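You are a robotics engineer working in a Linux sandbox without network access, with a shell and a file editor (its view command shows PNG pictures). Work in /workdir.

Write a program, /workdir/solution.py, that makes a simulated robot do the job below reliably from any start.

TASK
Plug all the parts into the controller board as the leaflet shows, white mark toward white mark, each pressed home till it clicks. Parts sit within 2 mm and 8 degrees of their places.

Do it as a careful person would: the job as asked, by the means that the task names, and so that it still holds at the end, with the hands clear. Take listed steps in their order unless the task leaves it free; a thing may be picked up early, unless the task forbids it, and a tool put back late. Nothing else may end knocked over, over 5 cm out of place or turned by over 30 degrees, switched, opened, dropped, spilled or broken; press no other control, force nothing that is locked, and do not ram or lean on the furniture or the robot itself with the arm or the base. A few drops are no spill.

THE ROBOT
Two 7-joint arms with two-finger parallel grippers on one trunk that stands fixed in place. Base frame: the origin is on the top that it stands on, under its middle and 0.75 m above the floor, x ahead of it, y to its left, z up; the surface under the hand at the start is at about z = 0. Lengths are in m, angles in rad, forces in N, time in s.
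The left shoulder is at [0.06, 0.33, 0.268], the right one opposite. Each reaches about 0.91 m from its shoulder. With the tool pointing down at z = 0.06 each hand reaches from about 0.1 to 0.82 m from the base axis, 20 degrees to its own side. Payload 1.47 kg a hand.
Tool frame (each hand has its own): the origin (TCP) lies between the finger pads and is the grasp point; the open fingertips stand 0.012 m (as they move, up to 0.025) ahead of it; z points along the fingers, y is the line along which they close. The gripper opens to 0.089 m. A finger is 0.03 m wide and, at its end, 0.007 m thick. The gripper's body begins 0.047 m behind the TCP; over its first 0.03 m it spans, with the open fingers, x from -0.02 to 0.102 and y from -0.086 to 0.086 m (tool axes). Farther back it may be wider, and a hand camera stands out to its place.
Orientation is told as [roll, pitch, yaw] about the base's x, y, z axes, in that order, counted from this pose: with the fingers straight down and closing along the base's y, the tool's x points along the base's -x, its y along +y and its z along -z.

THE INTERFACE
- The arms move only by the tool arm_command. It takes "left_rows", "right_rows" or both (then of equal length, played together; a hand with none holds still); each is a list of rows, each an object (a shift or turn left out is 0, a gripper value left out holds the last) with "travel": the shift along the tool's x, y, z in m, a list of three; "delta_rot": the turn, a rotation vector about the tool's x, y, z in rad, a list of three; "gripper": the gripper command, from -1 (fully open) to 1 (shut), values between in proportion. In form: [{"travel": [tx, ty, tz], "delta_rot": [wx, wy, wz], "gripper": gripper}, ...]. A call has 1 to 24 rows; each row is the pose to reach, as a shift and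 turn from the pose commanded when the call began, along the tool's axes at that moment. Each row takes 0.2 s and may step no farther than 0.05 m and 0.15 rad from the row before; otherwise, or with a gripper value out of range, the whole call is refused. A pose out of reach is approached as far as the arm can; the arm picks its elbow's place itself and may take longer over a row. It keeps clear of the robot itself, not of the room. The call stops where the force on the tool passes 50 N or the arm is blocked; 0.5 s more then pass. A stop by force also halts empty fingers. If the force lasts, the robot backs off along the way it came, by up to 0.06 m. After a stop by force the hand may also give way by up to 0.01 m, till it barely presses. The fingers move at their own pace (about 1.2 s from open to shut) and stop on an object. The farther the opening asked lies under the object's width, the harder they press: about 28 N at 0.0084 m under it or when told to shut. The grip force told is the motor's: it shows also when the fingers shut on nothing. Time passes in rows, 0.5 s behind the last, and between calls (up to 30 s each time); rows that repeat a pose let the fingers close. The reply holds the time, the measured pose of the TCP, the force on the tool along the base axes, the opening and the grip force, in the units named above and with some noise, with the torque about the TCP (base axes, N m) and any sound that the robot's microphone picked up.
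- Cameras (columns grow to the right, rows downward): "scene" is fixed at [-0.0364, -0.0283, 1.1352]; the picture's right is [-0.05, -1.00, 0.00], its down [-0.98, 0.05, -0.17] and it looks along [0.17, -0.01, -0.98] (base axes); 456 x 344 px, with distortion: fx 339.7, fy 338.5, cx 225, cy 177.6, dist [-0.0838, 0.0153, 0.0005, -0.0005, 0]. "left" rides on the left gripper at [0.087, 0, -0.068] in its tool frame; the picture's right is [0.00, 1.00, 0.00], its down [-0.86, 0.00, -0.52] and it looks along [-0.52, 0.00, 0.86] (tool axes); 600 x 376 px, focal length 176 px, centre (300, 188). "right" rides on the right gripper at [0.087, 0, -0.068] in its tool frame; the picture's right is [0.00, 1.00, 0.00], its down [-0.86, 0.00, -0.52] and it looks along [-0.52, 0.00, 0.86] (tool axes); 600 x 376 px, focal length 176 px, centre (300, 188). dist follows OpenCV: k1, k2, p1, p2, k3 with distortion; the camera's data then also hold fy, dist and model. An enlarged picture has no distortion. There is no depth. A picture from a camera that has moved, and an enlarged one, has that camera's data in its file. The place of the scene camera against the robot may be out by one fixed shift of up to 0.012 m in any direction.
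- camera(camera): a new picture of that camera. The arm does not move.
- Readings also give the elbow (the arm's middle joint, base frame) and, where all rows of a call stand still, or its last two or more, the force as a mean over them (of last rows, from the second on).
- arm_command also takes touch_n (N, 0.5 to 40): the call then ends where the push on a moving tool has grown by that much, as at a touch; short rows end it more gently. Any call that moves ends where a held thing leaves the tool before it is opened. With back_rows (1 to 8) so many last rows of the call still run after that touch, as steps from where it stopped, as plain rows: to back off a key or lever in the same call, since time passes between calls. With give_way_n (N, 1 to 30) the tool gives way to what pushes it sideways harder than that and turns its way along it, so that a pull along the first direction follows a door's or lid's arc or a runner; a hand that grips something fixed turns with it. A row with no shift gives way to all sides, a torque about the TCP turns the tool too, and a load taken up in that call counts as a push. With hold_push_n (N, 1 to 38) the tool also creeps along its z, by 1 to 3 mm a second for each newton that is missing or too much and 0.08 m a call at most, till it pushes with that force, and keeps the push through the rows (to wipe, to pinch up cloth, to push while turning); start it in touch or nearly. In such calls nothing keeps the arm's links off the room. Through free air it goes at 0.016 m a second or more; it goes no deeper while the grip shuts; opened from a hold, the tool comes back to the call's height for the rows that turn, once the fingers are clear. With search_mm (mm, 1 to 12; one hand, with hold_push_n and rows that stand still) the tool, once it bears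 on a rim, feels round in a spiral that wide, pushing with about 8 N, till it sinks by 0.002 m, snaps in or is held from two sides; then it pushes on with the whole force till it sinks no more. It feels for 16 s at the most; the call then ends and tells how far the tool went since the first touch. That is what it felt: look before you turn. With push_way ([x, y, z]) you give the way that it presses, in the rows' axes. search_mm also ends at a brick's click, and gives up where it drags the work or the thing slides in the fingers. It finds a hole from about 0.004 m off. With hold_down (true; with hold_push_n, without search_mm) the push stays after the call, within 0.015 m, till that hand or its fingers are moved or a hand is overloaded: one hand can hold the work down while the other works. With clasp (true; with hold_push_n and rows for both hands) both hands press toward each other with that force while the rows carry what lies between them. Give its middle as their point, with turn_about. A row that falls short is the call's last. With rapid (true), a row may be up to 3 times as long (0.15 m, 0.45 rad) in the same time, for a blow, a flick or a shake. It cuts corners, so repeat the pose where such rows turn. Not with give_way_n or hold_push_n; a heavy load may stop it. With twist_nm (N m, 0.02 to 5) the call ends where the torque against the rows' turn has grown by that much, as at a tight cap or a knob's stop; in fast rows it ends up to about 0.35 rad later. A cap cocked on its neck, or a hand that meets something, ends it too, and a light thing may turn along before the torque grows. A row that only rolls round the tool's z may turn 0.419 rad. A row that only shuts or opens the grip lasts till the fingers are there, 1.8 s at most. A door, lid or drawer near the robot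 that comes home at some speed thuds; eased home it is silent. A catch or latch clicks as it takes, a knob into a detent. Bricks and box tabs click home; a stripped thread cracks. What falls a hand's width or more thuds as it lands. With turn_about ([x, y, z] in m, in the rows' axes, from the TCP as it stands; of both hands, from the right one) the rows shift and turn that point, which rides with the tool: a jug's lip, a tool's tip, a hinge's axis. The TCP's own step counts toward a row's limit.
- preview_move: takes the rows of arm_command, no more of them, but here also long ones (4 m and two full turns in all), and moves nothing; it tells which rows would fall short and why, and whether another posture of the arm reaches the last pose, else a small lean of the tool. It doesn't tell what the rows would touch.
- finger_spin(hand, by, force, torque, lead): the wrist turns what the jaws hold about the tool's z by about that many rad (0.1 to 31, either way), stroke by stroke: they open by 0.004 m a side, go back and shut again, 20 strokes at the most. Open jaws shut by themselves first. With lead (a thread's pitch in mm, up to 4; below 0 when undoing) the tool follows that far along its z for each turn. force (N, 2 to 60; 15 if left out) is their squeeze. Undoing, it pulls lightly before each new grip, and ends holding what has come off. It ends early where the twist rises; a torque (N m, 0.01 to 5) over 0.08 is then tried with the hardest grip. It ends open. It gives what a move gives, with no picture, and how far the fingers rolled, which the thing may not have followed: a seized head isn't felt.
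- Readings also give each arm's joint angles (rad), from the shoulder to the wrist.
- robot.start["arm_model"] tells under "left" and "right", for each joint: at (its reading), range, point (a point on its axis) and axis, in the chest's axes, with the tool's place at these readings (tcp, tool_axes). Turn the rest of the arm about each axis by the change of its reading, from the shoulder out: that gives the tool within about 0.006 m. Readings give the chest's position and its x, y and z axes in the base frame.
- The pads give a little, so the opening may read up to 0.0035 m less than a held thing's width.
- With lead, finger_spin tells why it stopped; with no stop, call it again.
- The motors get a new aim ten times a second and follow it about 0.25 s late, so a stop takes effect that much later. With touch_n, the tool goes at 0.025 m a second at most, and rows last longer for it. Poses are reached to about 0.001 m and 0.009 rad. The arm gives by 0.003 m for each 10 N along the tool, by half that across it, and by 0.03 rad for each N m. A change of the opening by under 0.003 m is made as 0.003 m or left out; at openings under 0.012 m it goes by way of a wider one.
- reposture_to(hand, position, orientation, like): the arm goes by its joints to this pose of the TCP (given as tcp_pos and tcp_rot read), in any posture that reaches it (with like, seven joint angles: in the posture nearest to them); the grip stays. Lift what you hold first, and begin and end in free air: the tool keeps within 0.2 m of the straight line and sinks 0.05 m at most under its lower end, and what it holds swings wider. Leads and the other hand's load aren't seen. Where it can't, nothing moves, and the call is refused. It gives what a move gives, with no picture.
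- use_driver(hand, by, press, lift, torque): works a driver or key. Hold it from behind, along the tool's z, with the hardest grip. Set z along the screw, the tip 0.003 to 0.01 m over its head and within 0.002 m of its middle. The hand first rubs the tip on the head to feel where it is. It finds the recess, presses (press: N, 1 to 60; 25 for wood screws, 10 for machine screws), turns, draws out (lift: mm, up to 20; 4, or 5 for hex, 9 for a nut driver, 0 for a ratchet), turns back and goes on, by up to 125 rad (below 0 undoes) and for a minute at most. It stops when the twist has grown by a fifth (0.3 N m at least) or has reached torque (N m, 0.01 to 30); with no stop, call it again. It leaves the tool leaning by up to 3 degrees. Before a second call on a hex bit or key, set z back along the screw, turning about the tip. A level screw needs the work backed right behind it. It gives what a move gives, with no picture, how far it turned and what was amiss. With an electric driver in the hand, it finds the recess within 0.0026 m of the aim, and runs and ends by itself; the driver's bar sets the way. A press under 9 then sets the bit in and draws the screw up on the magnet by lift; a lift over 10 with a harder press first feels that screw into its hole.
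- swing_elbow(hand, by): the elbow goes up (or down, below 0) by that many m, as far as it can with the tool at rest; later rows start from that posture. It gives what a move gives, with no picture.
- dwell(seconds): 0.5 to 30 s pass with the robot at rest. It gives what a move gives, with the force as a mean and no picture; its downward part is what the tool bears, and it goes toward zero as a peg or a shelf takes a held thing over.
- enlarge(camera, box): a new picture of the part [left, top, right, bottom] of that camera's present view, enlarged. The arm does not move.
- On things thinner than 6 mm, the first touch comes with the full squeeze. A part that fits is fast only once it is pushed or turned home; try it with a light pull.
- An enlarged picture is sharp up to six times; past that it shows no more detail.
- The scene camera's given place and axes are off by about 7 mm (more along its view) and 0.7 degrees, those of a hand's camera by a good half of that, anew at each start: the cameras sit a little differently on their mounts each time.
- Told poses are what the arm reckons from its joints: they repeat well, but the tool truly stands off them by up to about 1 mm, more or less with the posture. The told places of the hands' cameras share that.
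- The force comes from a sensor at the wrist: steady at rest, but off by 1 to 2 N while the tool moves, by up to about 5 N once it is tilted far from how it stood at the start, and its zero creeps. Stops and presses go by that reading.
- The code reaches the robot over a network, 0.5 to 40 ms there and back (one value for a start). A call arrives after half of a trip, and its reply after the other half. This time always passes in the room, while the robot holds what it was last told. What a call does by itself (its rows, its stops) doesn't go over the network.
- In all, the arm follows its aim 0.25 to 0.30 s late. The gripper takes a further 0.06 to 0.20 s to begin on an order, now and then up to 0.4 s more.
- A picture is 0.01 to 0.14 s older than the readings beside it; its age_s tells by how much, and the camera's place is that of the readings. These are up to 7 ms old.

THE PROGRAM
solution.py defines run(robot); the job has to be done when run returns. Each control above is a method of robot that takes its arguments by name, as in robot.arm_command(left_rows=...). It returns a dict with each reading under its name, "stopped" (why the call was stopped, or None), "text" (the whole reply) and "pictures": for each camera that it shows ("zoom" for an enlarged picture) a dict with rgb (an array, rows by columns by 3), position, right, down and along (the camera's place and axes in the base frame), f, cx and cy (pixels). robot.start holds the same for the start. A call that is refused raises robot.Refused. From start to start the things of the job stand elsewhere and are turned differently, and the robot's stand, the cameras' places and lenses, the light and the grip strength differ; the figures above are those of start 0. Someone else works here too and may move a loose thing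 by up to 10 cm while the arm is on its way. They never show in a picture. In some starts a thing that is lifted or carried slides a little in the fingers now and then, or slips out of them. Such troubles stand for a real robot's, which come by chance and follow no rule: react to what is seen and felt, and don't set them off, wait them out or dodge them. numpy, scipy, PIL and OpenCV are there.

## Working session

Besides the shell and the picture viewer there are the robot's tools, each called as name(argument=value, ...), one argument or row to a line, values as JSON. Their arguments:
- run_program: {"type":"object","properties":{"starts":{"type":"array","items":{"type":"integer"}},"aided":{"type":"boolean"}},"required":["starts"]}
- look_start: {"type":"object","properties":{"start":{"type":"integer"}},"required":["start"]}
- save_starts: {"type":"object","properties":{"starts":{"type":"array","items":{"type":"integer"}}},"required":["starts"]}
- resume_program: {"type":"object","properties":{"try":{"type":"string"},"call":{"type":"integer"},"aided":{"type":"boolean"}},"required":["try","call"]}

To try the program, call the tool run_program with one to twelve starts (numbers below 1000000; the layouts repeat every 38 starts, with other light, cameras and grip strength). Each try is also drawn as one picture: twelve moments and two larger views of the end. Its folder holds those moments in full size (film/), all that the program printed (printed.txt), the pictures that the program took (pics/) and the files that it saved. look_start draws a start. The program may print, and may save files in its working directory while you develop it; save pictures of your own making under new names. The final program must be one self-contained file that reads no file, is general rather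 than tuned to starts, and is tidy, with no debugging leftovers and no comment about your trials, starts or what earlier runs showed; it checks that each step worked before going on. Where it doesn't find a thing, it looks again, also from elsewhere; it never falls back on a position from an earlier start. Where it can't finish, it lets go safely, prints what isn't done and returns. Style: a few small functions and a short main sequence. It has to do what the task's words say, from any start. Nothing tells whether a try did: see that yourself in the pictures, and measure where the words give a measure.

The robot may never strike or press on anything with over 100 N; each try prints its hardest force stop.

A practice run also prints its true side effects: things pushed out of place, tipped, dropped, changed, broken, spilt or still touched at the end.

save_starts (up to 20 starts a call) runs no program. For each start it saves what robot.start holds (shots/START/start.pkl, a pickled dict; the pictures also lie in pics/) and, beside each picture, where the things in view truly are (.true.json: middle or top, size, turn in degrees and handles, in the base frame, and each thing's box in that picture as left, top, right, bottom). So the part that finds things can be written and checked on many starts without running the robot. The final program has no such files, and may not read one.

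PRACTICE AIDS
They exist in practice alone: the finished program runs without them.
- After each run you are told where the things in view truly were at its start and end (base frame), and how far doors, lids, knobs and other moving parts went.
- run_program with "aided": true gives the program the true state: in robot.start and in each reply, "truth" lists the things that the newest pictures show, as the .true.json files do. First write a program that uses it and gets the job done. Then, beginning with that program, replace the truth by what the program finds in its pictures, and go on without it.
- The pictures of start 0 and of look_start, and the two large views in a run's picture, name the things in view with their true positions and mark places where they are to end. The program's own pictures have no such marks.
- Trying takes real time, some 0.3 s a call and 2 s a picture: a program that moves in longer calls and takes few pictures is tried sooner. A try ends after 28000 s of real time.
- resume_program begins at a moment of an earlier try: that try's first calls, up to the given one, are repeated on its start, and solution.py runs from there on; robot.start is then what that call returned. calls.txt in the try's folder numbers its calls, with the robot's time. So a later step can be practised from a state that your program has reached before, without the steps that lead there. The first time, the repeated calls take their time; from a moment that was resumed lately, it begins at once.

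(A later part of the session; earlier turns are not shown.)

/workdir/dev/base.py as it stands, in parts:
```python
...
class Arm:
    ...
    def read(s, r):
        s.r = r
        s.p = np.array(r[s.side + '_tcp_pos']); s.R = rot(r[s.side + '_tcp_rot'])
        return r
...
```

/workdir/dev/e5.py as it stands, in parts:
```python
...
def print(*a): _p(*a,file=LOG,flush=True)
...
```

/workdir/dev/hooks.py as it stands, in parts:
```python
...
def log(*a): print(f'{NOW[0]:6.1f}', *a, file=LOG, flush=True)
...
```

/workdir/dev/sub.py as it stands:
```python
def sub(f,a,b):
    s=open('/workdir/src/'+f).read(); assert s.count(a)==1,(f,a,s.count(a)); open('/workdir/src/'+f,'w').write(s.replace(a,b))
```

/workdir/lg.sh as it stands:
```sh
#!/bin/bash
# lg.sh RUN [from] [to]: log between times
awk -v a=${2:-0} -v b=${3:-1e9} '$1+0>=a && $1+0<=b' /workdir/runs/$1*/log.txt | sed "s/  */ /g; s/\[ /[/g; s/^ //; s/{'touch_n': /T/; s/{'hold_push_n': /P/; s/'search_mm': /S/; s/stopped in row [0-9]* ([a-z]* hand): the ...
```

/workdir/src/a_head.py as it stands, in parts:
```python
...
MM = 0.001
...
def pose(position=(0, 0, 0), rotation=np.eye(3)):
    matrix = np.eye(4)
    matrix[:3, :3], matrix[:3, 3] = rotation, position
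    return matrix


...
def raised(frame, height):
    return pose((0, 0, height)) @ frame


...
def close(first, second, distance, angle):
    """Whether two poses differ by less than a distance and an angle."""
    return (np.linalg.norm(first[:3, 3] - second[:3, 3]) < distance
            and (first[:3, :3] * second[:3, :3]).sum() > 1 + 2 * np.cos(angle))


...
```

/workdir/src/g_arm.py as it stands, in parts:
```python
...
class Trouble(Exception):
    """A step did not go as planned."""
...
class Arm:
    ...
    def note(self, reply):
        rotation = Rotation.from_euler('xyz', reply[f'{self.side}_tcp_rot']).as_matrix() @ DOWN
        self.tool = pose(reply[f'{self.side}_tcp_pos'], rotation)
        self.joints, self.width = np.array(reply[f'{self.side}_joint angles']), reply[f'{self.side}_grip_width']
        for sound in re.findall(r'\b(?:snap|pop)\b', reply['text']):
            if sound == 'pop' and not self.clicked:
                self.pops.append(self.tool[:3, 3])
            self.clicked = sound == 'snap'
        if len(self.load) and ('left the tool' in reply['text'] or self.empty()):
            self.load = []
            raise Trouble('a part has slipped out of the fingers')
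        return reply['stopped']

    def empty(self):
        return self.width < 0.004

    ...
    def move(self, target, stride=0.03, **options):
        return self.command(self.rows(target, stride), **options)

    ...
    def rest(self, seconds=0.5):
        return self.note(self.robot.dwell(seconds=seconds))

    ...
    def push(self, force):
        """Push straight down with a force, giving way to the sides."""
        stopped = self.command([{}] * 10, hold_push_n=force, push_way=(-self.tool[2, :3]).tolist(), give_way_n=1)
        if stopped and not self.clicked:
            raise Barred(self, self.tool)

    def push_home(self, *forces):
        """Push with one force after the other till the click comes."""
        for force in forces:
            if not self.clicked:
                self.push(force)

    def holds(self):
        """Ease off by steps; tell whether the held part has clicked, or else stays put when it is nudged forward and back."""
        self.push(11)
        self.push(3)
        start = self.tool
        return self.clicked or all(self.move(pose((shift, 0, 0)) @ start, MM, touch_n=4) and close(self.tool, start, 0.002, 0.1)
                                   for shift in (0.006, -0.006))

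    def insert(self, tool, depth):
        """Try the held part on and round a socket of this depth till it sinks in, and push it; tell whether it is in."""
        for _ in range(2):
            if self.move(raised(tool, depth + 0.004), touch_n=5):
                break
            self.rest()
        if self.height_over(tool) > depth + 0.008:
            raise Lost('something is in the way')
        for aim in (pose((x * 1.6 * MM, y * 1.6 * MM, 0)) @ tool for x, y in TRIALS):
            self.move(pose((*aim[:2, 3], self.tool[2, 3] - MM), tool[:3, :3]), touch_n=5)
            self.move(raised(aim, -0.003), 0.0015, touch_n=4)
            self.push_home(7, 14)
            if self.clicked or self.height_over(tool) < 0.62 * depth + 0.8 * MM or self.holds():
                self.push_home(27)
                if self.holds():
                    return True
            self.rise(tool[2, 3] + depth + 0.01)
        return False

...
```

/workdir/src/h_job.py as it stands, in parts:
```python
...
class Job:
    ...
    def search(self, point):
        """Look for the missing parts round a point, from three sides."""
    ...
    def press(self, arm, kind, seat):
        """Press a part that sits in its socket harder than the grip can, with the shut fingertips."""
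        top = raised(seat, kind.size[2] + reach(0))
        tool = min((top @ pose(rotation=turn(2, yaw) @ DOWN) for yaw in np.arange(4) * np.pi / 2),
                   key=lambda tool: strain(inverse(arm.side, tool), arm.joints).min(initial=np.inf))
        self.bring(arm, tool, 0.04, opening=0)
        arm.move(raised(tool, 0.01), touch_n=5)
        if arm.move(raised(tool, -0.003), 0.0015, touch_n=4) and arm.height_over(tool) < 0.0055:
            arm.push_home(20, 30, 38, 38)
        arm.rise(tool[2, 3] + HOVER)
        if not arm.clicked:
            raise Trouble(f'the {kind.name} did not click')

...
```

```bash
cd /workdir && for f in runs/02[1-6]_start*/log.txt; do awk -v f=$f '/HOME/{buf=""} /hold_push_n.: 27/{ if (match($0,/w [0-9.]+/)) {w=substr($0,RSTART+2,RLENGTH-2)+0; if (w>45) {n=3; printf "%s\n", f}} } n>0{print "    " substr($0,1,150); n--}' $f; done | sed "s/  */ /g" | head -120
```

```text
runs/022_start21/log.txt
 2396.7 #1367 arm l [294.1 103.6 49.1] F [ 0. 1.4 27. ] w 52.8 {'hold_push_n': 27} heard: snap
 2399.3 #1368 arm l [293.6 104.5 49.9] F [ 0. -1.7 2.4] w 52.8 {'hold_push_n': 3} heard: pop
 2399.3 INSERT True click [-0.4 1.3 0.7]
runs/022_start21/log.txt
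 2688.4 #1540 arm r [242.8 207.8 47.6] F [-0.9 -0.6 27.2] w 58.0 {'hold_push_n': 27} heard: snap
 2691.0 #1541 arm r [242.7 207.7 47.7] F [-0.9 1.5 3.7] w 58.0 {'hold_push_n': 3} 
 2691.0 INSERT True click [-0.5 -0.2 -1. ]
runs/022_start30/log.txt
 2928.2 #1564 arm l [ 249.3 -101.3 48.9] F [ 0.7 -0.5 24.9] w 57.9 {'hold_push_n': 27} stops so far: 1, the hardest at 50 N
 2930.7 #1565 arm l [ 248.8 -100.6 49.1] F [ 2. -0.8 2.2] w 57.9 {'hold_push_n': 3} stops so far: 1, the hardest at 50 N
 2931.9 #1566 arm l [ 249.3 -100.6 49. ] F [-0.5 -0.2 3.3] w 57.9 {'touch_n': 5} stops so far: 1, the hardest at 50 N
runs/022_start7/log.txt
 3596.7 #1717 arm l [250.9 -97.5 48.1] F [ 0. -0.8 25.5] w 58.0 {'hold_push_n': 27} heard: snap | stops so far: 1, the hardest at 62 N
 3599.3 #1718 arm l [250.8 -97.4 48.1] F [ 1.9 -3.4 1.7] w 58.0 {'hold_push_n': 3} stops so far: 1, the hardest at 62 N
 3599.3 INSERT True click [ 0.3 -0.8 -0.7]
runs/024_start39/log.txt
 2110.7 #1066 arm r [249.3 100.9 49.1] F [-0.6 0. 27.2] w 58.1 {'hold_push_n': 27} 
 2113.3 #1067 arm r [248.7 100.3 49.5] F [-0.3 -0.7 2.7] w 58.1 {'hold_push_n': 3} 
 2115.0 #1068 arm r [249.2 100.3 49.5] F [-1.6 0.6 1.5] w 58.1 {'touch_n': 4} stopped in row 6 (right hand): the force on the tool changed by as 
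runs/024_start49/log.txt
 1758.3 #929 arm l [252.7 -1.9 50.1] F [-0.6 0.4 26.4] w 52.7 {'hold_push_n': 27} 
 1760.9 #930 arm l [252. -1.5 50.3] F [ 1. -0.7 3.9] w 52.7 {'hold_push_n': 3} 
 1762.4 #931 arm l [252.8 -1.7 50.2] F [0. 0.5 3.1] w 52.7 {'touch_n': 4} stopped in row 5 (left hand): the force on the tool changed by as much 
runs/024_start49/log.txt
 1940.7 #1033 arm r [191.9 102.3 48.8] F [ 0. -0.9 27.2] w 58.0 {'hold_push_n': 27} 
 1943.2 #1034 arm r [191.8 101.4 49.1] F [-0.7 0.3 3.5] w 58.0 {'hold_push_n': 3} 
 1945.0 #1035 arm r [192.2 101.3 49.2] F [-1.2 1.9 1.9] w 58.0 {'touch_n': 4} stopped in row 6 (right hand): the force on the tool changed by as 
runs/024_start52/log.txt
 1800.3 #974 arm r [268.1 100.1 49. ] F [-0.5 -0.9 27.1] w 58.1 {'hold_push_n': 27} heard: snap
 1802.9 #975 arm r [266.5 98.6 49. ] F [0.4 1.1 3.8] w 58.1 {'hold_push_n': 3} 
 1802.9 INSERT True click [-1.5 -2.2 -0.9]
runs/024_start55/log.txt
 1896.7 #948 arm l [250.5 -52.2 51.7] F [-0.1 -0.3 23.5] w 53.6 {'hold_push_n': 27} 
 1899.2 #949 arm l [250.7 -52.1 51.7] F [ 2.1 -1.4 4.1] w 54.0 {'hold_push_n': 3} 
 1900.6 #950 arm l [250.7 -52.1 51.7] F [ 0.1 -1.2 2.4] w 54.0 {'touch_n': 4} stopped in row 4 (left hand): the force on the tool changed by as mu
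runs/024_start55/log.txt
 2225.1 #1123 arm r [198.4 48.3 48.2] F [-0.2 -0.3 27.2] w 58.0 {'hold_push_n': 27} heard: snap
 2227.6 #1124 arm r [197.8 47.5 48.2] F [-1.5 -1.9 7.5] w 58.0 {'hold_push_n': 3} 
 2227.6 INSERT True click [-1.3 -1. -0.4]
runs/024_start58/log.txt
 1923.6 #1058 arm r [245.6 99.9 48.7] F [-0.4 -0.4 26.6] w 58.0 {'hold_push_n': 27} heard: snap
 1926.1 #1059 arm r [245.5 99.8 48.7] F [0.9 0.6 3.1] w 58.0 {'hold_push_n': 3} 
 1926.1 INSERT True click [-1.4 -0.5 -0.2]
runs/024_start61/log.txt
 1559.8 #814 arm l [288.1 98.2 49.1] F [ 0.6 -0.5 26.8] w 52.7 {'hold_push_n': 27} 
 1562.4 #815 arm l [287.8 98.6 50.3] F [ 1.6 -2.4 2.7] w 52.7 {'hold_push_n': 3} 
 1563.8 #816 arm l [288.7 98.1 50.5] F [-0.4 -0.9 3.9] w 52.7 {'touch_n': 4} stopped in row 5 (left hand): the force on the tool changed by as mu
runs/024_start61/log.txt
 1864.1 #1015 arm l [249.4 201. 49.7] F [ 2.2 0.1 26. ] w 59.6 {'hold_push_n': 27} 
 1866.6 #1016 arm l [249.6 201.1 50. ] F [ 1.2 -4. 4.1] w 59.2 {'hold_push_n': 3} 
 1867.8 #1017 arm l [249.8 201.2 50.1] F [ 1.5 -0.3 -0.3] w 59.2 {'touch_n': 4} stopped in row 3 (left hand): the force on the tool changed by as m
runs/024_start66/log.txt
 1591.3 #830 arm r [ 303. -202.6 51.5] F [ 0.8 -0.3 21.5] w 53.8 {'hold_push_n': 27} 
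 1593.8 #831 arm r [ 303.2 -202.2 51.5] F [ 4. 0.4 -0.7] w 53.8 {'hold_push_n': 3} 
 1595.3 #832 arm r [ 303.3 -202.1 51.8] F [-1.4 -0.8 3.7] w 53.8 {'touch_n': 4} stopped in row 5 (right hand): the force on the tool changed by a
runs/025_start42/log.txt
 2731.7 #1265 arm l [317. 83.5 50.4] F [-0.6 0.6 29.3] w 55.6 {'hold_push_n': 27} 
 2734.3 #1266 arm l [316.6 83.3 50.7] F [1.2 1.2 9.8] w 55.2 {'hold_push_n': 11} 
 2736.8 #1267 arm l [316.6 83.4 50.7] F [-0.3 0.1 3. ] w 55.2 {'hold_push_n': 3} 
runs/025_start42/log.txt
 2926.2 #1375 arm r [264.8 186.6 49.4] F [ 0.1 0.3 27. ] w 58.0 {'hold_push_n': 27} 
 2928.7 #1376 arm r [264.8 185.8 49.5] F [0.5 2.2 9.7] w 58.0 {'hold_push_n': 11} 
 2931.2 #1377 arm r [264.7 185.8 49.6] F [0.3 1.9 3.3] w 58.0 {'hold_push_n': 3} 
runs/025_start48/log.txt
 1656.4 #959 arm r [257.4 299.8 48.1] F [-0.7 -2.3 26.5] w 58.0 {'hold_push_n': 27} heard: snap
 1659.0 #960 arm r [257.4 299.8 48.2] F [-0.2 1.9 11.1] w 58.0 {'hold_push_n': 11} 
 1661.6 #961 arm r [257.4 299.8 48.2] F [0.8 1.7 3. ] w 58.0 {'hold_push_n': 3} 
runs/025_start50/log.txt
 2269.0 #1370 arm l [303.6 199.3 51.4] F [-1.2 2.6 28.3] w 53.7 {'hold_push_n': 27} stops so far: 2, the hardest at 62 N
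 2271.6 #1371 arm l [303.8 199.2 51.3] F [-0.2 -0.3 10.3] w 53.7 {'hold_push_n': 11} stops so far: 2, the hardest at 62 N
 2274.1 #1372 arm l [304. 199.2 51.4] F [ 1.6 -2.1 2.6] w 53.7 {'hold_push_n': 3} stops so far: 2, the hardest at 62 N
runs/025_start50/log.txt
 2416.3 #1456 arm l [258.5 300.7 51.3] F [-1.2 -0.5 27.2] w 58.1 {'hold_push_n': 27} stops so far: 2, the hardest at 62 N
 2418.8 #1457 arm l [258.6 300.7 51.4] F [ 0.6 -0.4 8.7] w 58.1 {'hold_push_n': 11} stops so far: 2, the hardest at 62 N
 2421.4 #1458 arm l [258.7 300.6 51.4] F [ 1. -1.9 2.7] w 58.1 {'hold_push_n': 3} stops so far: 2, the hardest at 62 N
runs/025_start60/log.txt
 1797.2 #977 arm r [252. 99.9 48.6] F [ 1.3 1.9 25. ] w 58.1 {'hold_push_n': 27} 
 1799.8 #978 arm r [251.7 99.9 48.8] F [-0.1 0.7 12.9] w 58.1 {'hold_push_n': 11} 
 1802.3 #979 arm r [251. 99.3 49.7] F [1. 0.8 3.1] w 58.1 {'hold_push_n': 3} 
runs/025_start69/log.txt
 1514.9 #868 arm r [324.6 84.8 51.8] F [-1.2 -1.4 28.7] w 53.6 {'hold_push_n': 27} 
 1517.4 #869 arm r [324.9 84.6 51.6] F [ 0.4 -1. 12.3] w 53.6 {'hold_push_n': 11} 
 1520.0 #870 arm r [325. 84.3 51.8] F [1. 1.1 2.7] w 53.3 {'hold_push_n': 3} 
runs/025_start69/log.txt
 1741.5 #989 arm r [265.3 185.4 48.1] F [-0.4 0.5 25. ] w 58.0 {'hold_push_n': 27} 
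 1744.1 #990 arm r [264.4 182.6 51.2] F [-2.2 -2.3 13.4] w 58.0 {'hold_push_n': 11} 
 1746.6 #991 arm r [263.5 181.2 52.3] F [-1.7 -0.5 3.2] w 58.0 {'hold_push_n': 3} 
runs/025_start75/log.txt
 3079.9 #1830 arm r [252.1 199.4 48.7] F [ 1.2 -0.2 26.6] w 58.1 {'hold_push_n': 27} heard: snap | stops so far: 7
 3082.5 #1831 arm r [252.1 199.3 48.7] F [ 1.1 1.1 11.8] w 58.1 {'hold_push_n': 11} stops so far: 7
 3085.1 #1832 arm r [252.1 199.3 48.7] F [ 0.8 -0.7 3. ] w 58.1 {'hold_push_n': 3} stops so far: 7
runs/026_start13/log.txt
 1504.1 #829 arm r [303.1 198.2 49.1] F [ 0.4 3.5 26. ] w 52.7 {'hold_push_n': 27} 
 1506.6 #830 arm r [303.1 198. 49.1] F [-0.6 -1.2 10.4] w 52.7 {'hold_push_n': 11} heard: snap
 1509.2 #831 arm r [304. 193.6 54.1] F [ 0.9 -3.5 4.8] w 52.7 {'hold_push_n': 3} heard: pop
runs/026_start15/log.txt
 1708.0 #876 arm l [304.2 -2.2 49.4] F [-0.4 -2.2 26. ] w 52.8 {'hold_push_n': 27} heard: snap
 1710.5 #877 arm l [304.2 -2.2 49.4] F [-2.1 -0.2 13.5] w 52.8 {'hold_push_n': 11} 
 1713.1 #878 arm l [304.1 -2.2 49.4] F [-1.1 -1.5 3.1] w 52.8 {'hold_push_n': 3} 
runs/026_start18/log.txt
 1916.0 #973 arm l [303.6 97.6 49.9] F [ 2. -0.1 25.2] w 52.8 {'hold_push_n': 27} heard: snap
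 1918.5 #974 arm l [303.7 97.6 49.9] F [ 0.6 -1.2 11.7] w 52.8 {'hold_push_n': 11} 
 1921.1 #975 arm l [303.7 97.6 49.9] F [ 1.5 -0.1 4.4] w 52.8 {'hold_push_n': 3} 
runs/026_start18/log.txt
 2048.2 #1052 arm r [251.5 200.1 49.3] F [ 1.3 2.7 26.5] w 59.7 {'hold_push_n': 27} 
 2050.2 #1053 arm r [252. 198.3 51.2] F [ 0.5 -0.3 1.1] w 58.5 {'hold_push_n': 11} stopped in row 8 (right hand): the held thing left the tool; t
 2050.2 !! insert Trouble a part has slipped out of the fingers
runs/026_start24/log.txt
 1774.6 #953 arm l [ 250.9 -100. 48.3] F [-0.6 1.7 26.3] w 57.9 {'hold_push_n': 27} stops so far: 1, the hardest at 50 N
 1777.1 #954 arm l [250.7 -99.9 48.4] F [-1.1 0.4 11.3] w 57.9 {'hold_push_n': 11} stops so far: 1, the hardest at 50 N
 1779.7 #955 arm l [250.4 -99.9 48.6] F [-0.9 -1.2 3.7] w 57.9 {'hold_push_n': 3} stops so far: 1, the hardest at 50 N
runs/026_start26/log.txt
 1425.7 #758 arm l [303.8 -1.6 49.1] F [ 0.6 0.8 26.4] w 52.8 {'hold_push_n': 27} heard: snap
 1428.2 #759 arm l [303.8 -1.6 49.1] F [-0.4 -1. 10.1] w 52.8 {'hold_push_n': 11} 
 1430.7 #760 arm l [303.8 -1.5 49.2] F [ 1.7 -2.4 0.8] w 52.8 {'hold_push_n': 3} 
runs/026_start26/log.txt
 1568.8 #840 arm r [251. 99.7 48.2] F [ 0.8 2.2 23.7] w 58.0 {'hold_push_n': 27} heard: snap
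 1571.3 #841 arm r [251. 99.7 48.2] F [ 1.2 0.6 11.6] w 58.0 {'hold_push_n': 11} 
 1573.8 #842 arm r [251. 99.7 48.2] F [-0.1 0.6 2.3] w 58.0 {'hold_push_n': 3} 
```

```bash
cd /workdir && grep -h -E "PLAN.*(display|processor).*SEAT" runs/02[1-6]_start*/log.txt | awk '{for(i=1;i<=NF;i++) if($i=="w") print $4, $(i+1)}' | sort | uniq -c; W=200 ./lg.sh 026_start9 640 865 | grep -E "SEEK|FOUND|FILLED|!!|INSPECT|PLAN|TAKE|left the"; W=200 ./lg.sh 026_start9 876 1000 | grep -E "SEEK|FOUND|FILLED|!!|INSPECT|PLAN|TAKE|left the"; grep -A20 "SEEK survey" runs/026_start9/log.txt | sed -n '20,45p' | cut -c1-150
```

```text
     17 display 31.0
     50 display 57.5
     41 processor 27.0
     36 processor 53.0
652.2 #365 rep r [392.5 -171.3 105.1] F [0.4 0.3 0.5] w 0.0 [0.7 -0.1 -0.3 2.5 0. 0.8 0.8]* stopped (right hand): the held thing left the tool stopped (right hand): the held thing left the tool
653.6 !! advance Trouble a part has slipped out of the fingers
668.7 SEEK search 2s 11 board [330.1 121. 17. ] missing []
668.7 FOUND relay [366.8 -158.6 16. ] tilt 90 dir 148 up y m 279 TRUE plug-in rela err [-0.2 1.4 -0. ] yaw -20.0 tilt 90
668.7 PLAN 17.8s relay right c 15.2 w 28.0 ([366.7 323.4 36.1] tilt 30 yaw 10) -> spot ([276.5 -105.9 35.8] tilt -44 yaw -20)
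691.5 INSPECT v25 0.5s True relay [371.3 323.5 16. ] tilt 90 dir -167 up y m 304 q [1.8] TRUE plug-in rela err [-1.7 0.5 -0. ] yaw 12.0 tilt 90
691.5 PLAN 16.2s relay right c 13.5 w 28.0 ([365. 322. 36.1] tilt 30 yaw 13) -> spot ([276.8 -105.1 35.8] tilt -44 yaw -17)
691.5 TAKE relay
725.1 PLAN 0.3s relay left c 1.2 w 22.0 ([260. -100. 34.2] tilt -0 yaw 73) -> SEAT ([355.6 181.1 50.2] tilt -0 yaw 0)
741.0 INSPECT v26 0.4s True relay [265.6 -99.8 21.7] tilt 0 dir 77 up z m 38 q [1.3] TRUE plug-in rela err [0.6 1.2 -0.3] yaw -17.0 tilt 0
746.8 INSPECT v27 0.7s True relay [265.9 -99.4 21.7] tilt 0 dir 73 up z m 144 q [1.7 1.2] TRUE plug-in rela err [0.9 1.6 -0.3] yaw -17.0 tilt 0
746.8 PLAN 0.3s relay left c 0.7 w 22.0 ([265.9 -99.4 34.2] tilt -0 yaw 73) -> SEAT ([355.6 181.1 50.2] tilt -0 yaw 0)
753.4 INSPECT v28 1.1s True relay [265.2 -99.6 21.7] tilt 0 dir 75 up z m 107 q [1.3 1.5 1.3] TRUE plug-in rela err [0.2 1.4 -0.3] yaw -17.0 tilt 0
753.4 PLAN 0.3s relay left c -0.8 w 22.0 ([265.2 -99.6 34.2] tilt -0 yaw 75) -> SEAT ([355.6 181.1 50.2] tilt -0 yaw 0)
753.4 TAKE relay
806.9 FILLED relay True
806.9 PLAN 2.8s relay right c 8.1 w 28.0 ([348.4 -147.2 34.6] tilt -60 yaw 148) -> spot ([396.3 -151.2 43.3] tilt 30 yaw -152)
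820.9 INSPECT v30 0.4s True relay [366.5 -158.9 16. ] tilt 90 dir 146 up y m 176 q [1.9] TRUE plug-in rela err [-0.5 1.1 -0. ] yaw -23.0 tilt 90
820.9 PLAN 2.4s relay right c 6.3 w 28.0 ([348.6 -146.9 34.6] tilt -60 yaw 146) -> spot ([390.4 -144.6 43.3] tilt 30 yaw -124)
820.9 TAKE relay
842.0 PLAN 0.3s relay right c 0.7 w 22.0 ([380. -160. 34.2] tilt -0 yaw 146) -> SEAT ([356.4 132. 50.2] tilt 0 yaw 0)
847.5 INSPECT v31 0.5s True relay [380. -160.4 21.7] tilt 0 dir 147 up z m 325 q [1.7] TRUE plug-in rela err [0. 0.6 -0.3] yaw 57.0 tilt 0
847.5 PLAN 0.3s relay right c -0.9 w 22.0 ([380. -160.4 34.2] tilt -0 yaw 147) -> SEAT ([356.4 132. 50.2] tilt -0 yaw 0)
847.5 TAKE relay
865.0 !! insert Lost something is in the way
876.4 !! advance Lost something is in the way
914.4 SEEK survey 19s 10 board [329.8 121.2 17. ] missing []
914.4 PLAN 0.3s relay right c 0.8 w 22.0 ([380.8 -159.3 34.2] tilt -0 yaw 146) -> SEAT ([355.5 131.3 50.2] tilt -0 yaw 0)
942.7 INSPECT v33 0.4s True relay [380.7 -160.6 21.7] tilt 0 dir 147 up z m 334 q [1.7] TRUE plug-in rela err [-0.3 0.4 -0.3] yaw 57.0 tilt 0
942.7 PLAN 0.3s relay right c -1.0 w 22.0 ([380.7 -160.6 34.2] tilt -0 yaw 147) -> SEAT ([355.5 131.3 50.2] tilt -0 yaw 0)
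942.7 TAKE relay
995.9 FILLED relay True
995.9 PLAN 6.6s capacitor right c 12.3 w 35.0 ([416.4 -72.8 31.4] tilt 0 yaw -53) -> spot ([369.7 -164. 31.4] tilt 0 yaw 97)
 105.0   #106 rep r [ 259.6 -640.9  385.9] F [0.2 0.3 0.1] w 88.8  [-0.8 -0.2 -0.1  1.8 -0.1  1.8  2.8]  
 107.5   #107 rep l [443.1 448.4 113.9] F [-0.8 -0.5 -0.1] w 88.8  [-0.4 -0.1  0.1  2.6  0.3  0.5  2.3]  
--
 914.4 SEEK survey 19s 10 board [329.8 121.2  17. ] missing []
 914.4      display [127.5 229.3   8.8] tilt 0 dir -161 up z m 766 
 914.4      relay [ 380.8 -159.3   21.7] tilt 0 dir 146 up z m 315 
 914.4      processor [114.7 -12.9   7.2] tilt 0 dir 156 up z m 526 
 914.4      capacitor [413.2 -67.7  15.9] tilt 90 dir 37 up x m 57 
 914.4      capacitor [ 270.8 -219.6   15.9] tilt 90 dir 83 up x m 51 
 914.4      motor driver [339.9 593.4   8.4] tilt 94 dir 26 up y m 412 
 914.4      motor driver [247.3 476.4  13.4] tilt 94 dir -114 up y m 335 
 914.4      knob [410.4 392.1  14.4] tilt 0 dir -90 up z m 90 
 914.4      knob [ 111.2 -114.9    9.4] tilt 0 dir 139 up z m 81 
 914.4      buzzer [ 294.  -169.5   14.5] tilt 0 dir 93 up z m 108 
 914.4 PLAN 0.3s relay right c 0.8 w 22.0 ([ 380.8 -159.3   34.2] tilt -0 yaw 146) -> SEAT ([355.5 131.3  50.2] tilt -0 yaw 0)
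 941.7   #534 rep r [ 381.  -159.4  114. ] F [0.  0.6 1. ] w 88.8  [ 0.3 -0.2  0.1  2.6  0.   0.7  1. ]  
 942.7 INSPECT v33 0.4s True relay [ 380.7 -160.6   21.7] tilt 0 dir 147 up z m 334 q [1.7] TRUE plug-in rela err [-0.3  0.4 -0.3] yaw 57.0 tilt 0
 942.7 PLAN 0.3s relay right c -1.0 w 22.0 ([ 380.7 -160.6   34.2] tilt -0 yaw 147) -> SEAT ([355.5 131.3  50.2] tilt -0 yaw 0)
 942.7 TAKE relay
 944.8   #538 arm r [ 380.1 -160.5  114.6] F [0.3 0.2 0.7] w 32.0    
 948.5   #539 arm r [ 381.1 -161.    34.5] F [0.2 0.4 1. ] w 32.0 {'touch_n': 7}   
 949.8   #540 arm r [ 381.2 -161.    34.4] F [0.  0.3 0.9] w 21.6    
 950.9   #541 arm r [ 380.6 -160.1  114.4] F [-0.3  0.5  0.2] w 21.6    
 955.8   #542 rep r [354.5 131.7 131.1] F [-0.1  0.8  0.1] w 21.6  [ 0.9  0.4  0.1  1.9 -0.1  0.9 -2.1]  
--
1290.0 SEEK survey 13s 7 board [330. 121.  17.] missing []
```

```bash
cd /workdir && cat runs/02[5-6]_start*/log.txt | grep -c "heard: snap"; for f in runs/02[5-6]_start*/log.txt; do grep -B3 -H -E "heard: [a-z, ]*pop" $f | sed "s/  */ /g; s/runs.//; s/.log.txt//; s/hold_push_n/P/" | cut -c1-170; done
```

```text
269
026_start13-1501.5 #828 arm r [303.1 198.2 49.5] F [-0.5 -0.6 14.7] w 52.7 {'P': 14} 
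026_start13-1504.1 #829 arm r [303.1 198.2 49.1] F [ 0.4 3.5 26. ] w 52.7 {'P': 27} 
026_start13-1506.6 #830 arm r [303.1 198. 49.1] F [-0.6 -1.2 10.4] w 52.7 {'P': 11} heard: snap
026_start13:1509.2 #831 arm r [304. 193.6 54.1] F [ 0.9 -3.5 4.8] w 52.7 {'P': 3} heard: pop
026_start15-1486.4 #750 arm l [302.6 129.5 53. ] F [-1.1 -0.5 14.3] w 16.7 {'P': 14} 
026_start15-1488.9 #751 arm l [302.6 129.8 52. ] F [-0.8 -1.8 25.7] w 16.7 {'P': 27} heard: snap
026_start15-1491.5 #752 arm l [302.5 129.8 52.1] F [ 0.5 -0.7 10.2] w 16.7 {'P': 11} 
026_start15:1494.0 #753 arm l [302.1 130.3 52.2] F [-0.9 -0.5 3.6] w 16.7 {'P': 3} heard: pop
026_start8-2426.0 #1200 arm l [251.8 300.4 52.2] F [-1.5 1.1 11.9] w 58.1 {'P': 14} 
026_start8-2428.6 #1201 arm l [251.2 300.1 49.2] F [-0.8 2.5 24.7] w 59.6 {'P': 27} heard: snap
026_start8-2431.2 #1202 arm l [251.3 300. 49.4] F [-0.4 6.3 11. ] w 59.6 {'P': 11} 
026_start8:2433.5 #1203 arm l [252.1 298.5 51.1] F [-1.1 1.2 -1.8] w 58.5 {'P': 3} stopped in row 9 (left hand): the held thing left the tool; the commanded pose is now t
```

```bash
cd /workdir && python - <<'E'
import re,glob,numpy as np
# movement during ease-off calls
rows=[]
for f in sorted(glob.glob('runs/02[5-6]_start*/log.txt')):
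    prev=None; clicked=False
    for l in open(f):
        if 'HOME' in l: clicked=False
        m=re.search(r"#\d+ arm (\w) \[(.*?)\] F \[(.*?)\] w ([\d.]+) (\{.*?\})?",l)
        if not m: continue
        p=np.array(m[2].split(),float);F=np.array(m[3].split(),float);w=float(m[4]);o=eval(m[5] or '{}').get('hold_push_n')
        if o in (11,3) and prev is not None: rows.append((f[5:-8],l.split()[0],o,clicked,w,np.linalg.norm((p-prev[0])[:2]),(p-prev[0])[2],prev[1][2],F[2],np.hypot(*F[:2]),'pop' in l))
        if 'snap' in l: clicked=True
        prev=p,F
for o in (11,3):
  for c in (True,False):
    R=np.array([r[4:] for r in rows if r[2]==o and r[3]==c],float)
    print(o,c,len(R),'side',np.percentile(R[:,1],[50,90,99,100]).round(1),'up',np.percentile(R[:,2],[50,90,99,100]).round(1),'Fz',np.percentile(R[:,4],[0,10,50,90,100]),'Fs',np.percentile(R[:,5],[50,90,100]).round(1),'pops',R[:,6].sum())
for r in rows:
    if r[5]>2 or r[6]>2.5: print(*[round(x,1) if isinstance(x,float) else x for x in r])
E
```

```text
11 True 131 side [0.1 0.5 1.  1.2] up [0.  0.2 1.2 1.2] Fz [ 8.5  9.8 11.1 12.6 14. ] Fs [1.3 2.2 6.3] pops 0.0
11 False 219 side [0.2 0.7 1.9 2.9] up [0.1 0.3 0.8 3.1] Fz [-1.4   9.6  11.1  12.52 14.1 ] Fs [1.3 2.1 6.5] pops 0.0
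3 True 132 side [0.1 0.6 1.5 4.5] up [0.  0.4 1.5 5. ] Fz [-1.8   2.01  3.5   4.99  7.1 ] Fs [1.2 2.5 3.6] pops 3.0
3 False 217 side [0.4 2.7 3.3 3.4] up [0.1 0.4 1.5 2.1] Fz [-0.6   1.7   3.3   4.54  8.2 ] Fs [1.2 2.7 5.6] pops 0.0
025_start60 1000.5 3 False 21.7 2.4 -3.8 10.1 3.1 0.1 False
025_start60 1726.5 3 False 20.9 2.7 -1.7 11.9 2.5 1.6 False
025_start63 1689.7 3 False 20.9 2.6 -1.1 11.4 3.4 1.0 False
025_start69 1744.1 11 False 58.0 2.9 3.1 25.0 13.4 3.2 False
026_start13 1387.8 3 False 14.7 2.1 -2.0 13.1 2.6 0.8 False
026_start13 1509.2 3 True 52.7 4.5 5.0 10.4 4.8 3.6 True
026_start6 1492.2 3 False 24.8 3.4 -3.8 11.8 3.4 0.4 False
026_start6 1763.0 3 False 58.0 3.0 -3.2 9.8 1.3 1.2 False
026_start9 1773.0 3 False 20.8 2.2 -1.1 10.4 1.5 0.8 False
026_start9 1931.5 3 False 20.4 2.6 0.0 12.6 4.0 0.4 False
026_start9 1947.0 3 False 20.4 2.6 0.4 11.1 3.3 1.5 False
026_start9 1962.7 3 False 20.4 2.4 0.4 10.2 3.2 1.2 False
026_start9 1978.3 3 False 20.4 2.8 0.4 11.2 3.4 0.3 False
026_start9 1994.2 3 False 20.4 2.3 0.1 11.3 3.2 0.6 False
026_start9 2010.0 3 False 20.4 2.7 0.2 10.0 3.3 0.8 False
026_start9 2025.7 3 False 20.4 2.3 0.0 11.4 3.5 1.9 False
026_start9 2041.5 3 False 20.4 2.8 -0.1 10.5 3.3 0.8 False
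026_start9 2057.3 3 False 20.4 2.9 0.1 11.4 3.0 1.2 False
026_start9 2072.8 3 False 20.4 2.5 0.0 10.4 3.5 0.4 False
026_start9 2341.2 3 False 20.8 3.3 -0.3 12.1 1.6 0.5 False
026_start9 2357.1 3 False 20.8 2.6 0.0 10.0 1.7 0.8 False
026_start9 2372.8 3 False 20.8 3.2 0.0 10.0 3.8 0.9 False
026_start9 2388.2 3 False 20.8 2.9 0.1 11.3 1.7 0.8 False
026_start9 2404.1 3 False 20.8 3.4 -0.1 9.7 2.0 1.1 False
026_start9 2419.7 3 False 20.8 2.9 0.0 9.9 1.7 0.5 False
026_start9 2435.3 3 False 20.8 3.2 0.0 9.7 3.5 1.0 False
026_start9 2451.0 3 False 20.8 2.6 0.2 11.1 3.6 1.2 False
026_start9 2466.8 3 False 20.8 2.8 -0.1 11.5 3.5 1.1 False
026_start9 2482.5 3 False 20.8 3.0 0.1 11.3 1.7 0.6 False
026_start9 2557.7 3 False 20.4 2.3 0.3 7.4 4.3 1.7 False
026_start9 2573.5 3 False 20.4 2.5 0.1 10.9 3.3 0.7 False
026_start9 2586.6 11 False 20.4 2.2 0.3 17.1 6.8 1.6 False
026_start9 2605.0 3 False 20.4 2.5 0.3 10.7 3.1 0.7 False
026_start9 2621.4 3 False 20.4 2.3 0.3 10.9 4.0 1.7 False
026_start9 2636.9 3 False 20.4 2.6 0.1 12.9 3.3 1.4 False
026_start9 2652.2 3 False 20.4 2.9 0.5 10.5 3.0 1.5 False
026_start9 2667.7 3 False 20.4 2.7 0.3 11.2 3.4 0.5 False
026_start9 2683.7 3 False 20.4 2.3 0.4 11.1 3.4 1.2 False
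026_start9 2699.2 3 False 20.4 2.5 -0.1 10.3 6.1 1.7 False
026_start9 2709.2 3 False 20.4 2.1 0.1 11.3 3.8 1.8 False
026_start9 2794.1 3 False 20.8 2.2 0.3 11.1 0.5 0.9 False
026_start9 2897.6 3 False 20.8 2.2 -0.3 11.6 2.7 0.7 False
026_start9 2913.2 3 False 20.8 2.7 0.1 11.1 2.9 0.8 False
026_start9 2928.7 3 False 20.8 2.1 0.3 12.1 3.0 1.7 False
026_start9 3000.3 3 False 20.4 2.9 0.0 11.4 2.3 0.9 False
026_start9 3015.9 3 False 20.4 2.8 -0.2 10.7 3.3 1.9 False
026_start9 3031.3 3 False 20.4 2.8 0.0 10.4 2.6 1.0 False
026_start9 3046.9 3 False 20.4 2.2 0.0 10.4 4.4 1.3 False
026_start9 3062.3 3 False 20.4 3.1 -0.1 10.7 5.1 2.8 False
026_start9 3077.8 3 False 20.4 2.2 0.3 10.6 4.3 2.0 False
026_start9 3093.1 3 False 20.4 2.0 0.0 11.6 2.9 1.7 False
026_start9 3126.8 3 False 20.4 2.3 -0.1 10.3 3.7 2.0 False
026_start9 3271.9 3 False 20.4 2.1 0.0 12.1 2.8 1.3 False
026_start9 3287.7 3 False 20.4 2.2 0.1 9.8 3.2 2.1 False
```

```bash
cd /workdir && python - <<'E'
exec(open('dev/sub.py').read())
sub('g_arm.py', """        if len(self.load) and ('left the tool' in reply['text'] or self.empty()):
            self.load = []
            raise Trouble('a part has slipped out of the fingers')
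""", """        if len(self.load) and self.empty():
            self.load = []
            raise Trouble('a part has slipped out of the fingers')
        if len(self.load) and 'left the tool' in reply['text'] and not self.clicked:
            raise Trouble('a part has shifted in the fingers')
""")
sub('g_arm.py', """        self.push(11)
        self.push(3)
        start = self.tool
        return self.clicked or all(self.move(pose((shift, 0, 0)) @ start, MM, touch_n=4) and close(self.tool, start, 0.002, 0.1)
                                   for shift in (0.006, -0.006))
""", """        self.push(11)
        self.push_home(3)
        start = self.tool
        return self.clicked or all(self.move(pose((shift, 0, 0)) @ start, MM, touch_n=4) and close(self.tool, start, 0.002, 0.1)
                                   for shift in (0.006, -0.006))
""")
sub('g_arm.py', """            if self.move(raised(tool, depth + 0.004), touch_n=5):
                break
            self.rest()
""", """            self.move(raised(tool, depth + 0.004), touch_n=5)
            self.rest()
""")
sub('h_job.py', "if arm.move(raised(tool, -0.003), 0.0015, touch_n=4) and", "if arm.move(raised(tool, -0.005), 0.0015, touch_n=4) and")
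E
python - <<'E'
import re,glob,collections
C=collections.defaultdict(collections.Counter)
for f in sorted(glob.glob('/workdir/runs/02[2-6]_start*/log.txt')):
    cur=None; plan=None
    for l in open(f):
        m=re.search(r'PLAN \S+ (.*?) (left|right) c \S+ w (\S+) .*SEAT',l)
        if m: plan=(m[1],m[3])
        if 'HOME' in l: cur=plan; ev=[]
        if cur:
            if 'heard: pop' in l or ', pop' in l: ev.append('pop')
            if 'INSERT' in l: ev.append(l.split()[2]+'-'+l.split()[3])
            if '!! advance' in l: C[cur]['FAIL '+' '.join(ev)+' '+l.split('advance')[1].strip()[:40]]+=1; cur=None
            elif 'FILLED' in l: C[cur]['ok '+' '.join(ev)]+=1; cur=None
for k in sorted(C): print(k,dict(C[k]))
E
```

```text
('2-way plug', '15.0') {'ok True-click': 14, 'ok True-silent': 2}
('2-way plug', '16.0') {'ok True-click': 10, 'ok pop True-click': 1, 'ok True-silent': 1}
('3-way plug', '15.0') {'ok True-click': 9}
('3-way plug', '23.6') {'ok True-click': 14, 'ok True-silent': 5}
('4-way plug', '15.0') {'ok True-click': 7, 'ok True-silent': 1}
('4-way plug', '31.2') {'ok True-silent': 9, 'ok True-click': 10, 'ok pop True-click': 1}
('buzzer', '24.7') {'ok True-silent': 28}
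('capacitor', '21.8') {'ok True-silent': 59, 'ok pop True-click': 1, 'FAIL True-silent Trouble the capacitor did not click': 1}
('display', '31.0') {'ok True-click': 4, 'ok True-silent': 2}
('display', '57.5') {'ok True-click': 9, 'ok True-silent': 10, 'FAIL  Trouble a part has slipped out of the fi': 1, 'FAIL pop Trouble a part has slipped out of the fi': 1}
('knob', '20.7') {'ok True-click': 51, 'ok True-silent': 6, 'FAIL False-silent Trouble the knob did not go in': 7}
('motor driver', '15.0') {'ok True-click': 8}
('motor driver', '16.0') {'ok True-click': 20}
('motor driver', '17.0') {'ok True-click': 22, 'ok True-silent': 4, 'ok pop True-silent': 1}
('processor', '27.0') {'ok True-click': 10, 'ok True-silent': 4}
('processor', '53.0') {'ok pop True-click': 1, 'FAIL False-silent Trouble the processor did not go in': 1, 'ok True-silent': 8, 'ok pop True-silent': 1, 'ok True-click': 3}
('red fuse', '10.0') {'ok True-click': 1}
('red fuse', '27.5') {'ok True-silent': 11, 'ok True-click': 2}
('red fuse', '29.5') {'ok True-click': 12, 'FAIL True-silent Trouble the red fuse did not click': 1}
('relay', '22.0') {'ok True-silent': 47, 'ok True-click': 3, 'FAIL  Lost something is in the way': 1}
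('relay', '28.0') {'ok True-silent': 30, 'ok True-click': 3, 'ok pop True-click': 1, 'FAIL  Trouble a part has slipped out of the fi': 1, 'FAIL True-silent Barred ([355.3 328.9  78.9] tilt -0 yaw ': 1}
('yellow fuse', '10.0') {'ok True-click': 6}
('yellow fuse', '27.5') {'ok True-silent': 11, 'ok True-click': 1, 'FAIL True-silent Trouble the yellow fuse did not click': 1}
('yellow fuse', '29.5') {'ok True-click': 9}
```

```bash
cd /workdir && W=190 ./lg.sh 026_start9 1805 2340 | grep -E "SEEK|FOUND|FILLED|!! adv|INSPECT|PLAN|TAKE|left the"; cat dev/t_search.py
```

```text
1812.2 #1003 rep l [226.5 -16. 138.9] F [-0.6 0.6 0.7] w 0.0 [1.1 -0.2 -0. 2.5 -0. 0.8 -0.8]* stopped (left hand): the held thing left the tool stopped (left hand): the held thing left the t
1813.6 !! advance Trouble a part has slipped out of the fingers
1835.4 SEEK search 1s 2 board [329.7 121.4 17. ] missing []
1835.4 FOUND knob [199.6 -17.9 16.2] tilt 25 dir 40 up z m 32 TRUE orange point err [-0.4 1.1 -0.8] yaw -119.0 tilt 152
1835.4 PLAN 2.6s knob right c 11.9 w 20.7 ([199.9 -13.7 41.2] tilt -23 yaw -21) -> spot ([378.8 -149.4 37.5] tilt -1 yaw -83)
1843.2 INSPECT v69 0.3s True knob [199.4 -18.3 17.5] tilt 27 dir 42 up z m 45 q [1.8] TRUE orange point err [-0.6 0.7 0.5] yaw -119.0 tilt 152
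1849.4 INSPECT v70 0.5s True knob [199.8 -18.6 17.2] tilt 28 dir 47 up z m 45 q [1.6 1.8] TRUE orange point err [-0.2 0.4 0.2] yaw -119.0 tilt 152
1849.4 PLAN 2.3s knob right c 12.1 w 20.7 ([201.1 -20.6 42.8] tilt 27 yaw -168) -> spot ([369.7 -162.6 38.1] tilt 1 yaw -166)
1855.6 INSPECT v71 0.8s True knob [199.6 -18.4 17. ] tilt 28 dir 48 up z m 33 q [1.5 1.5 1.8] TRUE orange point err [-0.4 0.6 -0. ] yaw -119.0 tilt 152
1855.6 PLAN 2.2s knob right c 10.5 w 20.7 ([201. -21. 42.5] tilt 27 yaw -167) -> spot ([369.8 -157.2 38.1] tilt 1 yaw 164)
1855.6 TAKE knob
1874.4 PLAN 0.8s knob right c 4.8 w 20.7 ([391.6 -163.2 36.7] tilt -0 yaw -16) -> SEAT ([264.6 20.2 57.7] tilt -0 yaw -30)
1882.5 INSPECT v72 0.2s True knob [378. -158.4 14.4] tilt 0 dir -10 up z m 0 q [1.7] TRUE orange point err [-1. 0.6 0.4] yaw -153.0 tilt 180
1888.3 INSPECT v73 0.4s True knob [379.3 -158.3 14.4] tilt 0 dir -154 up z m 0 q [1.8 1.4] TRUE orange point err [0.3 0.7 0.4] yaw -153.0 tilt 180
1892.6 INSPECT v74 0.6s True knob [378.3 -159. 14.4] tilt 0 dir 129 up z m 0 q [1.8 1.5 1.5] TRUE orange point err [-0.7 -0. 0.4] yaw -153.0 tilt 180
1892.6 PLAN 0.8s knob right c 4.8 w 20.7 ([376.4 -147.2 36.7] tilt -0 yaw 99) -> SEAT ([264.6 20.2 57.7] tilt -0 yaw -30)
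1897.2 INSPECT v75 0.7s True knob [378.4 -158.8 14.4] tilt 0 dir 134 up z m 0 q [1.8 1.8 1.6 1.6] TRUE orange point err [-0.6 0.2 0.4] yaw -153.0 tilt 180
1897.2 PLAN 0.8s knob right c 3.3 w 20.7 ([375.5 -147.1 36.7] tilt -0 yaw 104) -> SEAT ([264.6 20.2 57.7] tilt -0 yaw -30)
1897.2 TAKE knob
2080.7 #1144 rep r [366.5 -121.5 118.4] F [-0.6 0.4 0.3] w 0.0 [0.5 -0.2 0.1 2.6 0. 0.7 1.3]* stopped (right hand): the held thing left the tool stopped (right hand): the held thing left the
2081.4 !! advance Trouble the knob did not go in
2095.9 SEEK search 1s 2 board [329.8 121.2 17. ] missing []
2095.9 FOUND knob [350.6 -100.3 15.3] tilt 90 dir 147 up x m 2 TRUE orange point err [-1.4 1.7 -0.7] yaw -123.0 tilt 90
2095.9 PLAN 19.0s knob right c 22.5 w 18.0 ([352.6 -98. 43.7] tilt -0 yaw -123) -> spot ([382.9 -159. 43.7] tilt 0 yaw -153)
2120.3 INSPECT v80 0.2s True knob [351. -100.2 15.3] tilt 90 dir 142 up x m 27 q [1.5] TRUE orange point err [-1. 1.8 -0.7] yaw -123.0 tilt 90
2126.2 INSPECT v81 0.4s True knob [350.9 -99.7 14.4] tilt 0 dir 148 up z m 3 q [1.3 1.3] TRUE orange point err [-1.1 2.3 -1.6] yaw -123.0 tilt 90
2133.8 INSPECT v82 0.5s True knob [350.2 -100.1 15.3] tilt 90 dir 148 up x m 8 q [1.8 1.2 1.2] TRUE orange point err [-1.8 1.9 -0.7] yaw -123.0 tilt 90
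2133.8 PLAN 18.4s knob right c 22.3 w 18.0 ([349. -102.8 43.7] tilt -0 yaw -122) -> spot ([390.3 -143. 43.7] tilt 0 yaw -92)
2156.5 INSPECT v83 0.9s True knob [350.7 -100.1 15.1] tilt 87 dir 147 up x m 19 q [1.5 1.7 1.4 1.4] TRUE orange point err [-1.3 1.9 -0.9] yaw -123.0 tilt 90
2156.5 PLAN 18.3s knob right c 21.0 w 18.0 ([349.8 -105.2 44.1] tilt -4 yaw -123) -> spot ([377.8 -161.6 44.7] tilt -0 yaw -153)
2156.5 TAKE knob
2191.1 PLAN 18.6s knob right c 18.0 w 20.7 ([374.3 -148.9 35.2] tilt 15 yaw -63) -> spot ([275.6 -120.8 34.5] tilt -59 yaw -3)
2214.9 INSPECT v84 0.2s True knob [378.6 -159.8 15.3] tilt 90 dir 118 up x m 7 q [1.8] TRUE orange point err [-0.4 2.2 -0.7] yaw -153.0 tilt 90
2220.2 INSPECT v85 0.4s True knob [378.9 -160.5 15.3] tilt 90 dir 117 up x m 1 q [1.7 1.6] TRUE orange point err [-0.1 1.5 -0.7] yaw -153.0 tilt 90
2224.4 INSPECT v86 0.5s True knob [378. -161.2 15.3] tilt 90 dir 113 up x m 7 q [1.4 1.5 1.4] TRUE orange point err [-1. 0.8 -0.7] yaw -153.0 tilt 90
2224.4 PLAN 18.8s knob right c 18.2 w 20.7 ([373. -149.8 35.2] tilt 15 yaw -67) -> spot ([275.5 -121.8 34.5] tilt -59 yaw -7)
2250.4 INSPECT v87 0.7s True knob [378.3 -159.9 15.3] tilt 90 dir 118 up x m 6 q [1.7 1.2 1.6 1.7] TRUE orange point err [-0.7 2.1 -0.7] yaw -153.0 tilt 90
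2250.4 PLAN 18.9s knob right c 16.4 w 20.7 ([372.4 -148.9 35.2] tilt 15 yaw -62) -> spot ([275.6 -120.5 34.5] tilt -59 yaw -2)
2250.4 TAKE knob
2286.9 PLAN 0.8s knob right c 4.9 w 20.7 ([262.7 -125.3 34.2] tilt 0 yaw -62) -> SEAT ([257.3 20.8 55.2] tilt -0 yaw -60)
2293.1 INSPECT v88 0.3s True knob [264.6 -120.2 14.4] tilt 0 dir -54 up z m 0 q [1.8] TRUE orange point err [-0.4 0.8 0.4] yaw -70.0 tilt 180
2299.0 INSPECT v89 0.4s True knob [265.1 -120.9 14.4] tilt 0 dir 143 up z m 0 q [1.8 1.6] TRUE orange point err [0.1 0.1 0.4] yaw -70.0 tilt 180
2306.1 INSPECT v90 0.5s True knob [264. -120.6 14.4] tilt 0 dir 81 up z m 0 q [1.8 1.6 1.6] TRUE orange point err [-1. 0.4 0.4] yaw -70.0 tilt 180
2306.1 PLAN 0.8s knob right c 4.2 w 20.7 ([269.6 -118.5 34.2] tilt -0 yaw 21) -> SEAT ([257.3 20.8 55.2] tilt -0 yaw -60)
2310.6 INSPECT v91 0.7s True knob [264.8 -120.7 14.4] tilt 0 dir 73 up z m 0 q [1.8 1.7 1.7 1.7] TRUE orange point err [-0.2 0.3 0.4] yaw -70.0 tilt 180
2310.6 PLAN 0.8s knob right c 2.5 w 20.7 ([270.6 -119.3 34.2] tilt -0 yaw 13) -> SEAT ([257.3 20.8 55.2] tilt -0 yaw -60)
2310.6 TAKE knob
exec(open('dev/ld.py').read())
def state(run,t):
    B,P,S,T=pickle.load(open(f'runs/{run}/state{t}.pkl','rb'))
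    f=max((f for f in glob.glob(f'runs/{run}/bench*.pkl') if int(f.split('bench')[1][:-4])<=int(t)),key=lambda f:int(f.split('bench')[1][:-4]))
    g,l,*_=pickle.load(open(f,'rb')); b=mkbench(g,l,B,[SOCKETS[i] for i in S]); b.loose=[Part(KINDS[k],T_) for k,T_ in P]
    return b,T
def tdesc(T,p):
    if not T: return ''
    t=min(T,key=lambda t:np.linalg.norm(t['centre']-p.middle())); return f"| {t['name'][:12]} err {((p.middle()-t['centre'])*1e3).round(1)} yaw {t.get('yaw')} tilt {t.get('tilt')}"
if __name__=='__main__':
  tiles=[]
  for a in sys.argv[1:]:
    run,t=a.split(':'); b,T=state(run,t); V=views(f'{run}/search{t}.pkl'); old=list(b.loose); t0=time.time(); miss=[k.name for k in b.missing().elements()]; b.seek(V)
    print(a,f'{time.time()-t0:.0f}s',miss)
    for p in b.loose:
        if p not in old:
            pp=nearest_patches(V,p.middle(),b.known())
            print('   new',desc(p),np.array([x.belief(p.kind,p.pose) for x in pp]),tdesc(T,p))
            im=np.hstack([overlay(v,p) for v in (V+V)[:3]]).copy(); cv2.putText(im,a[4:]+' '+p.kind.name,(2,12),0,.45,(255,255,0)); tiles.append(im)
  while len(tiles)%3: tiles.append(0*tiles[0])
  if tiles: save(np.vstack([np.hstack(tiles[i:i+3]) for i in range(0,len(tiles),3)]))
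```

```bash
cd /workdir && cat > dev/t_round.py <<'E'
# lists all INSPECT views of round parts with their true tilt, from aided runs
exec(open('dev/ld.py').read())
import re
def cases(kinds=('knob','capacitor','buzzer')):
    out=[]
    for f in sorted(glob.glob('runs/02[0-9]_start*/log.txt')):
        for l in open(f):
            m=re.search(r'^ *(\S+) INSPECT v(\d+) \S+ (\w+) (\w+) \[(.*?)\] tilt (\d+) dir (\S+) up . m (\S+) q.*TRUE (.*?) err \[(.*?)\] yaw (\S+) tilt (\d+)',l)
            if m and m[4] in kinds:
                mid=np.array(m[5].split(),float)*MM; err=np.array(m[10].split(),float)*MM
                if np.linalg.norm(err)<.006: out.append(dict(run=f[5:-8],t=float(m[1]),v=int(m[2]),kind=m[4],mid=mid,tilt=int(m[6]),dir=float(m[7]),margin=float(m[8]),true=mid-err,yaw=float(m[11]),ttilt=int(m[12])))
    return out
if __name__=='__main__':
    C=cases(); import collections
    print(collections.Counter((c['kind'],round(c['ttilt']/45)*45,round(c['tilt']/45)*45) for c in C))
    for c in C:
        if c['ttilt']>110 and c['kind']!='knob': print(c)
E
timeout 100 python dev/t_round.py
```

```text
Counter({('capacitor', 90, 90): 180, ('capacitor', 0, 0): 124, ('knob', 0, 0): 48, ('buzzer', 0, 0): 42, ('knob', 180, 0): 24, ('buzzer', 90, 90): 12, ('knob', 90, 90): 7, ('buzzer', 90, 0): 3, ('knob', 135, 45): 3, ('capacitor', 180, 180): 2, ('knob', 90, 0): 1})
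{'run': '024_start39', 't': 1107.9, 'v': 35, 'kind': 'capacitor', 'mid': array([ 0.26, -0.24,  0.02]), 'tilt': 180, 'dir': 90.0, 'margin': 96.0, 'true': array([ 0.26, -0.24,  0.02]), 'yaw': -5.0, 'ttilt': 180}
{'run': '024_start39', 't': 1183.5, 'v': 36, 'kind': 'capacitor', 'mid': array([0.39, 0.24, 0.02]), 'tilt': 180, 'dir': 113.0, 'margin': 278.0, 'true': array([0.39, 0.24, 0.02]), 'yaw': 115.0, 'ttilt': 180}
```

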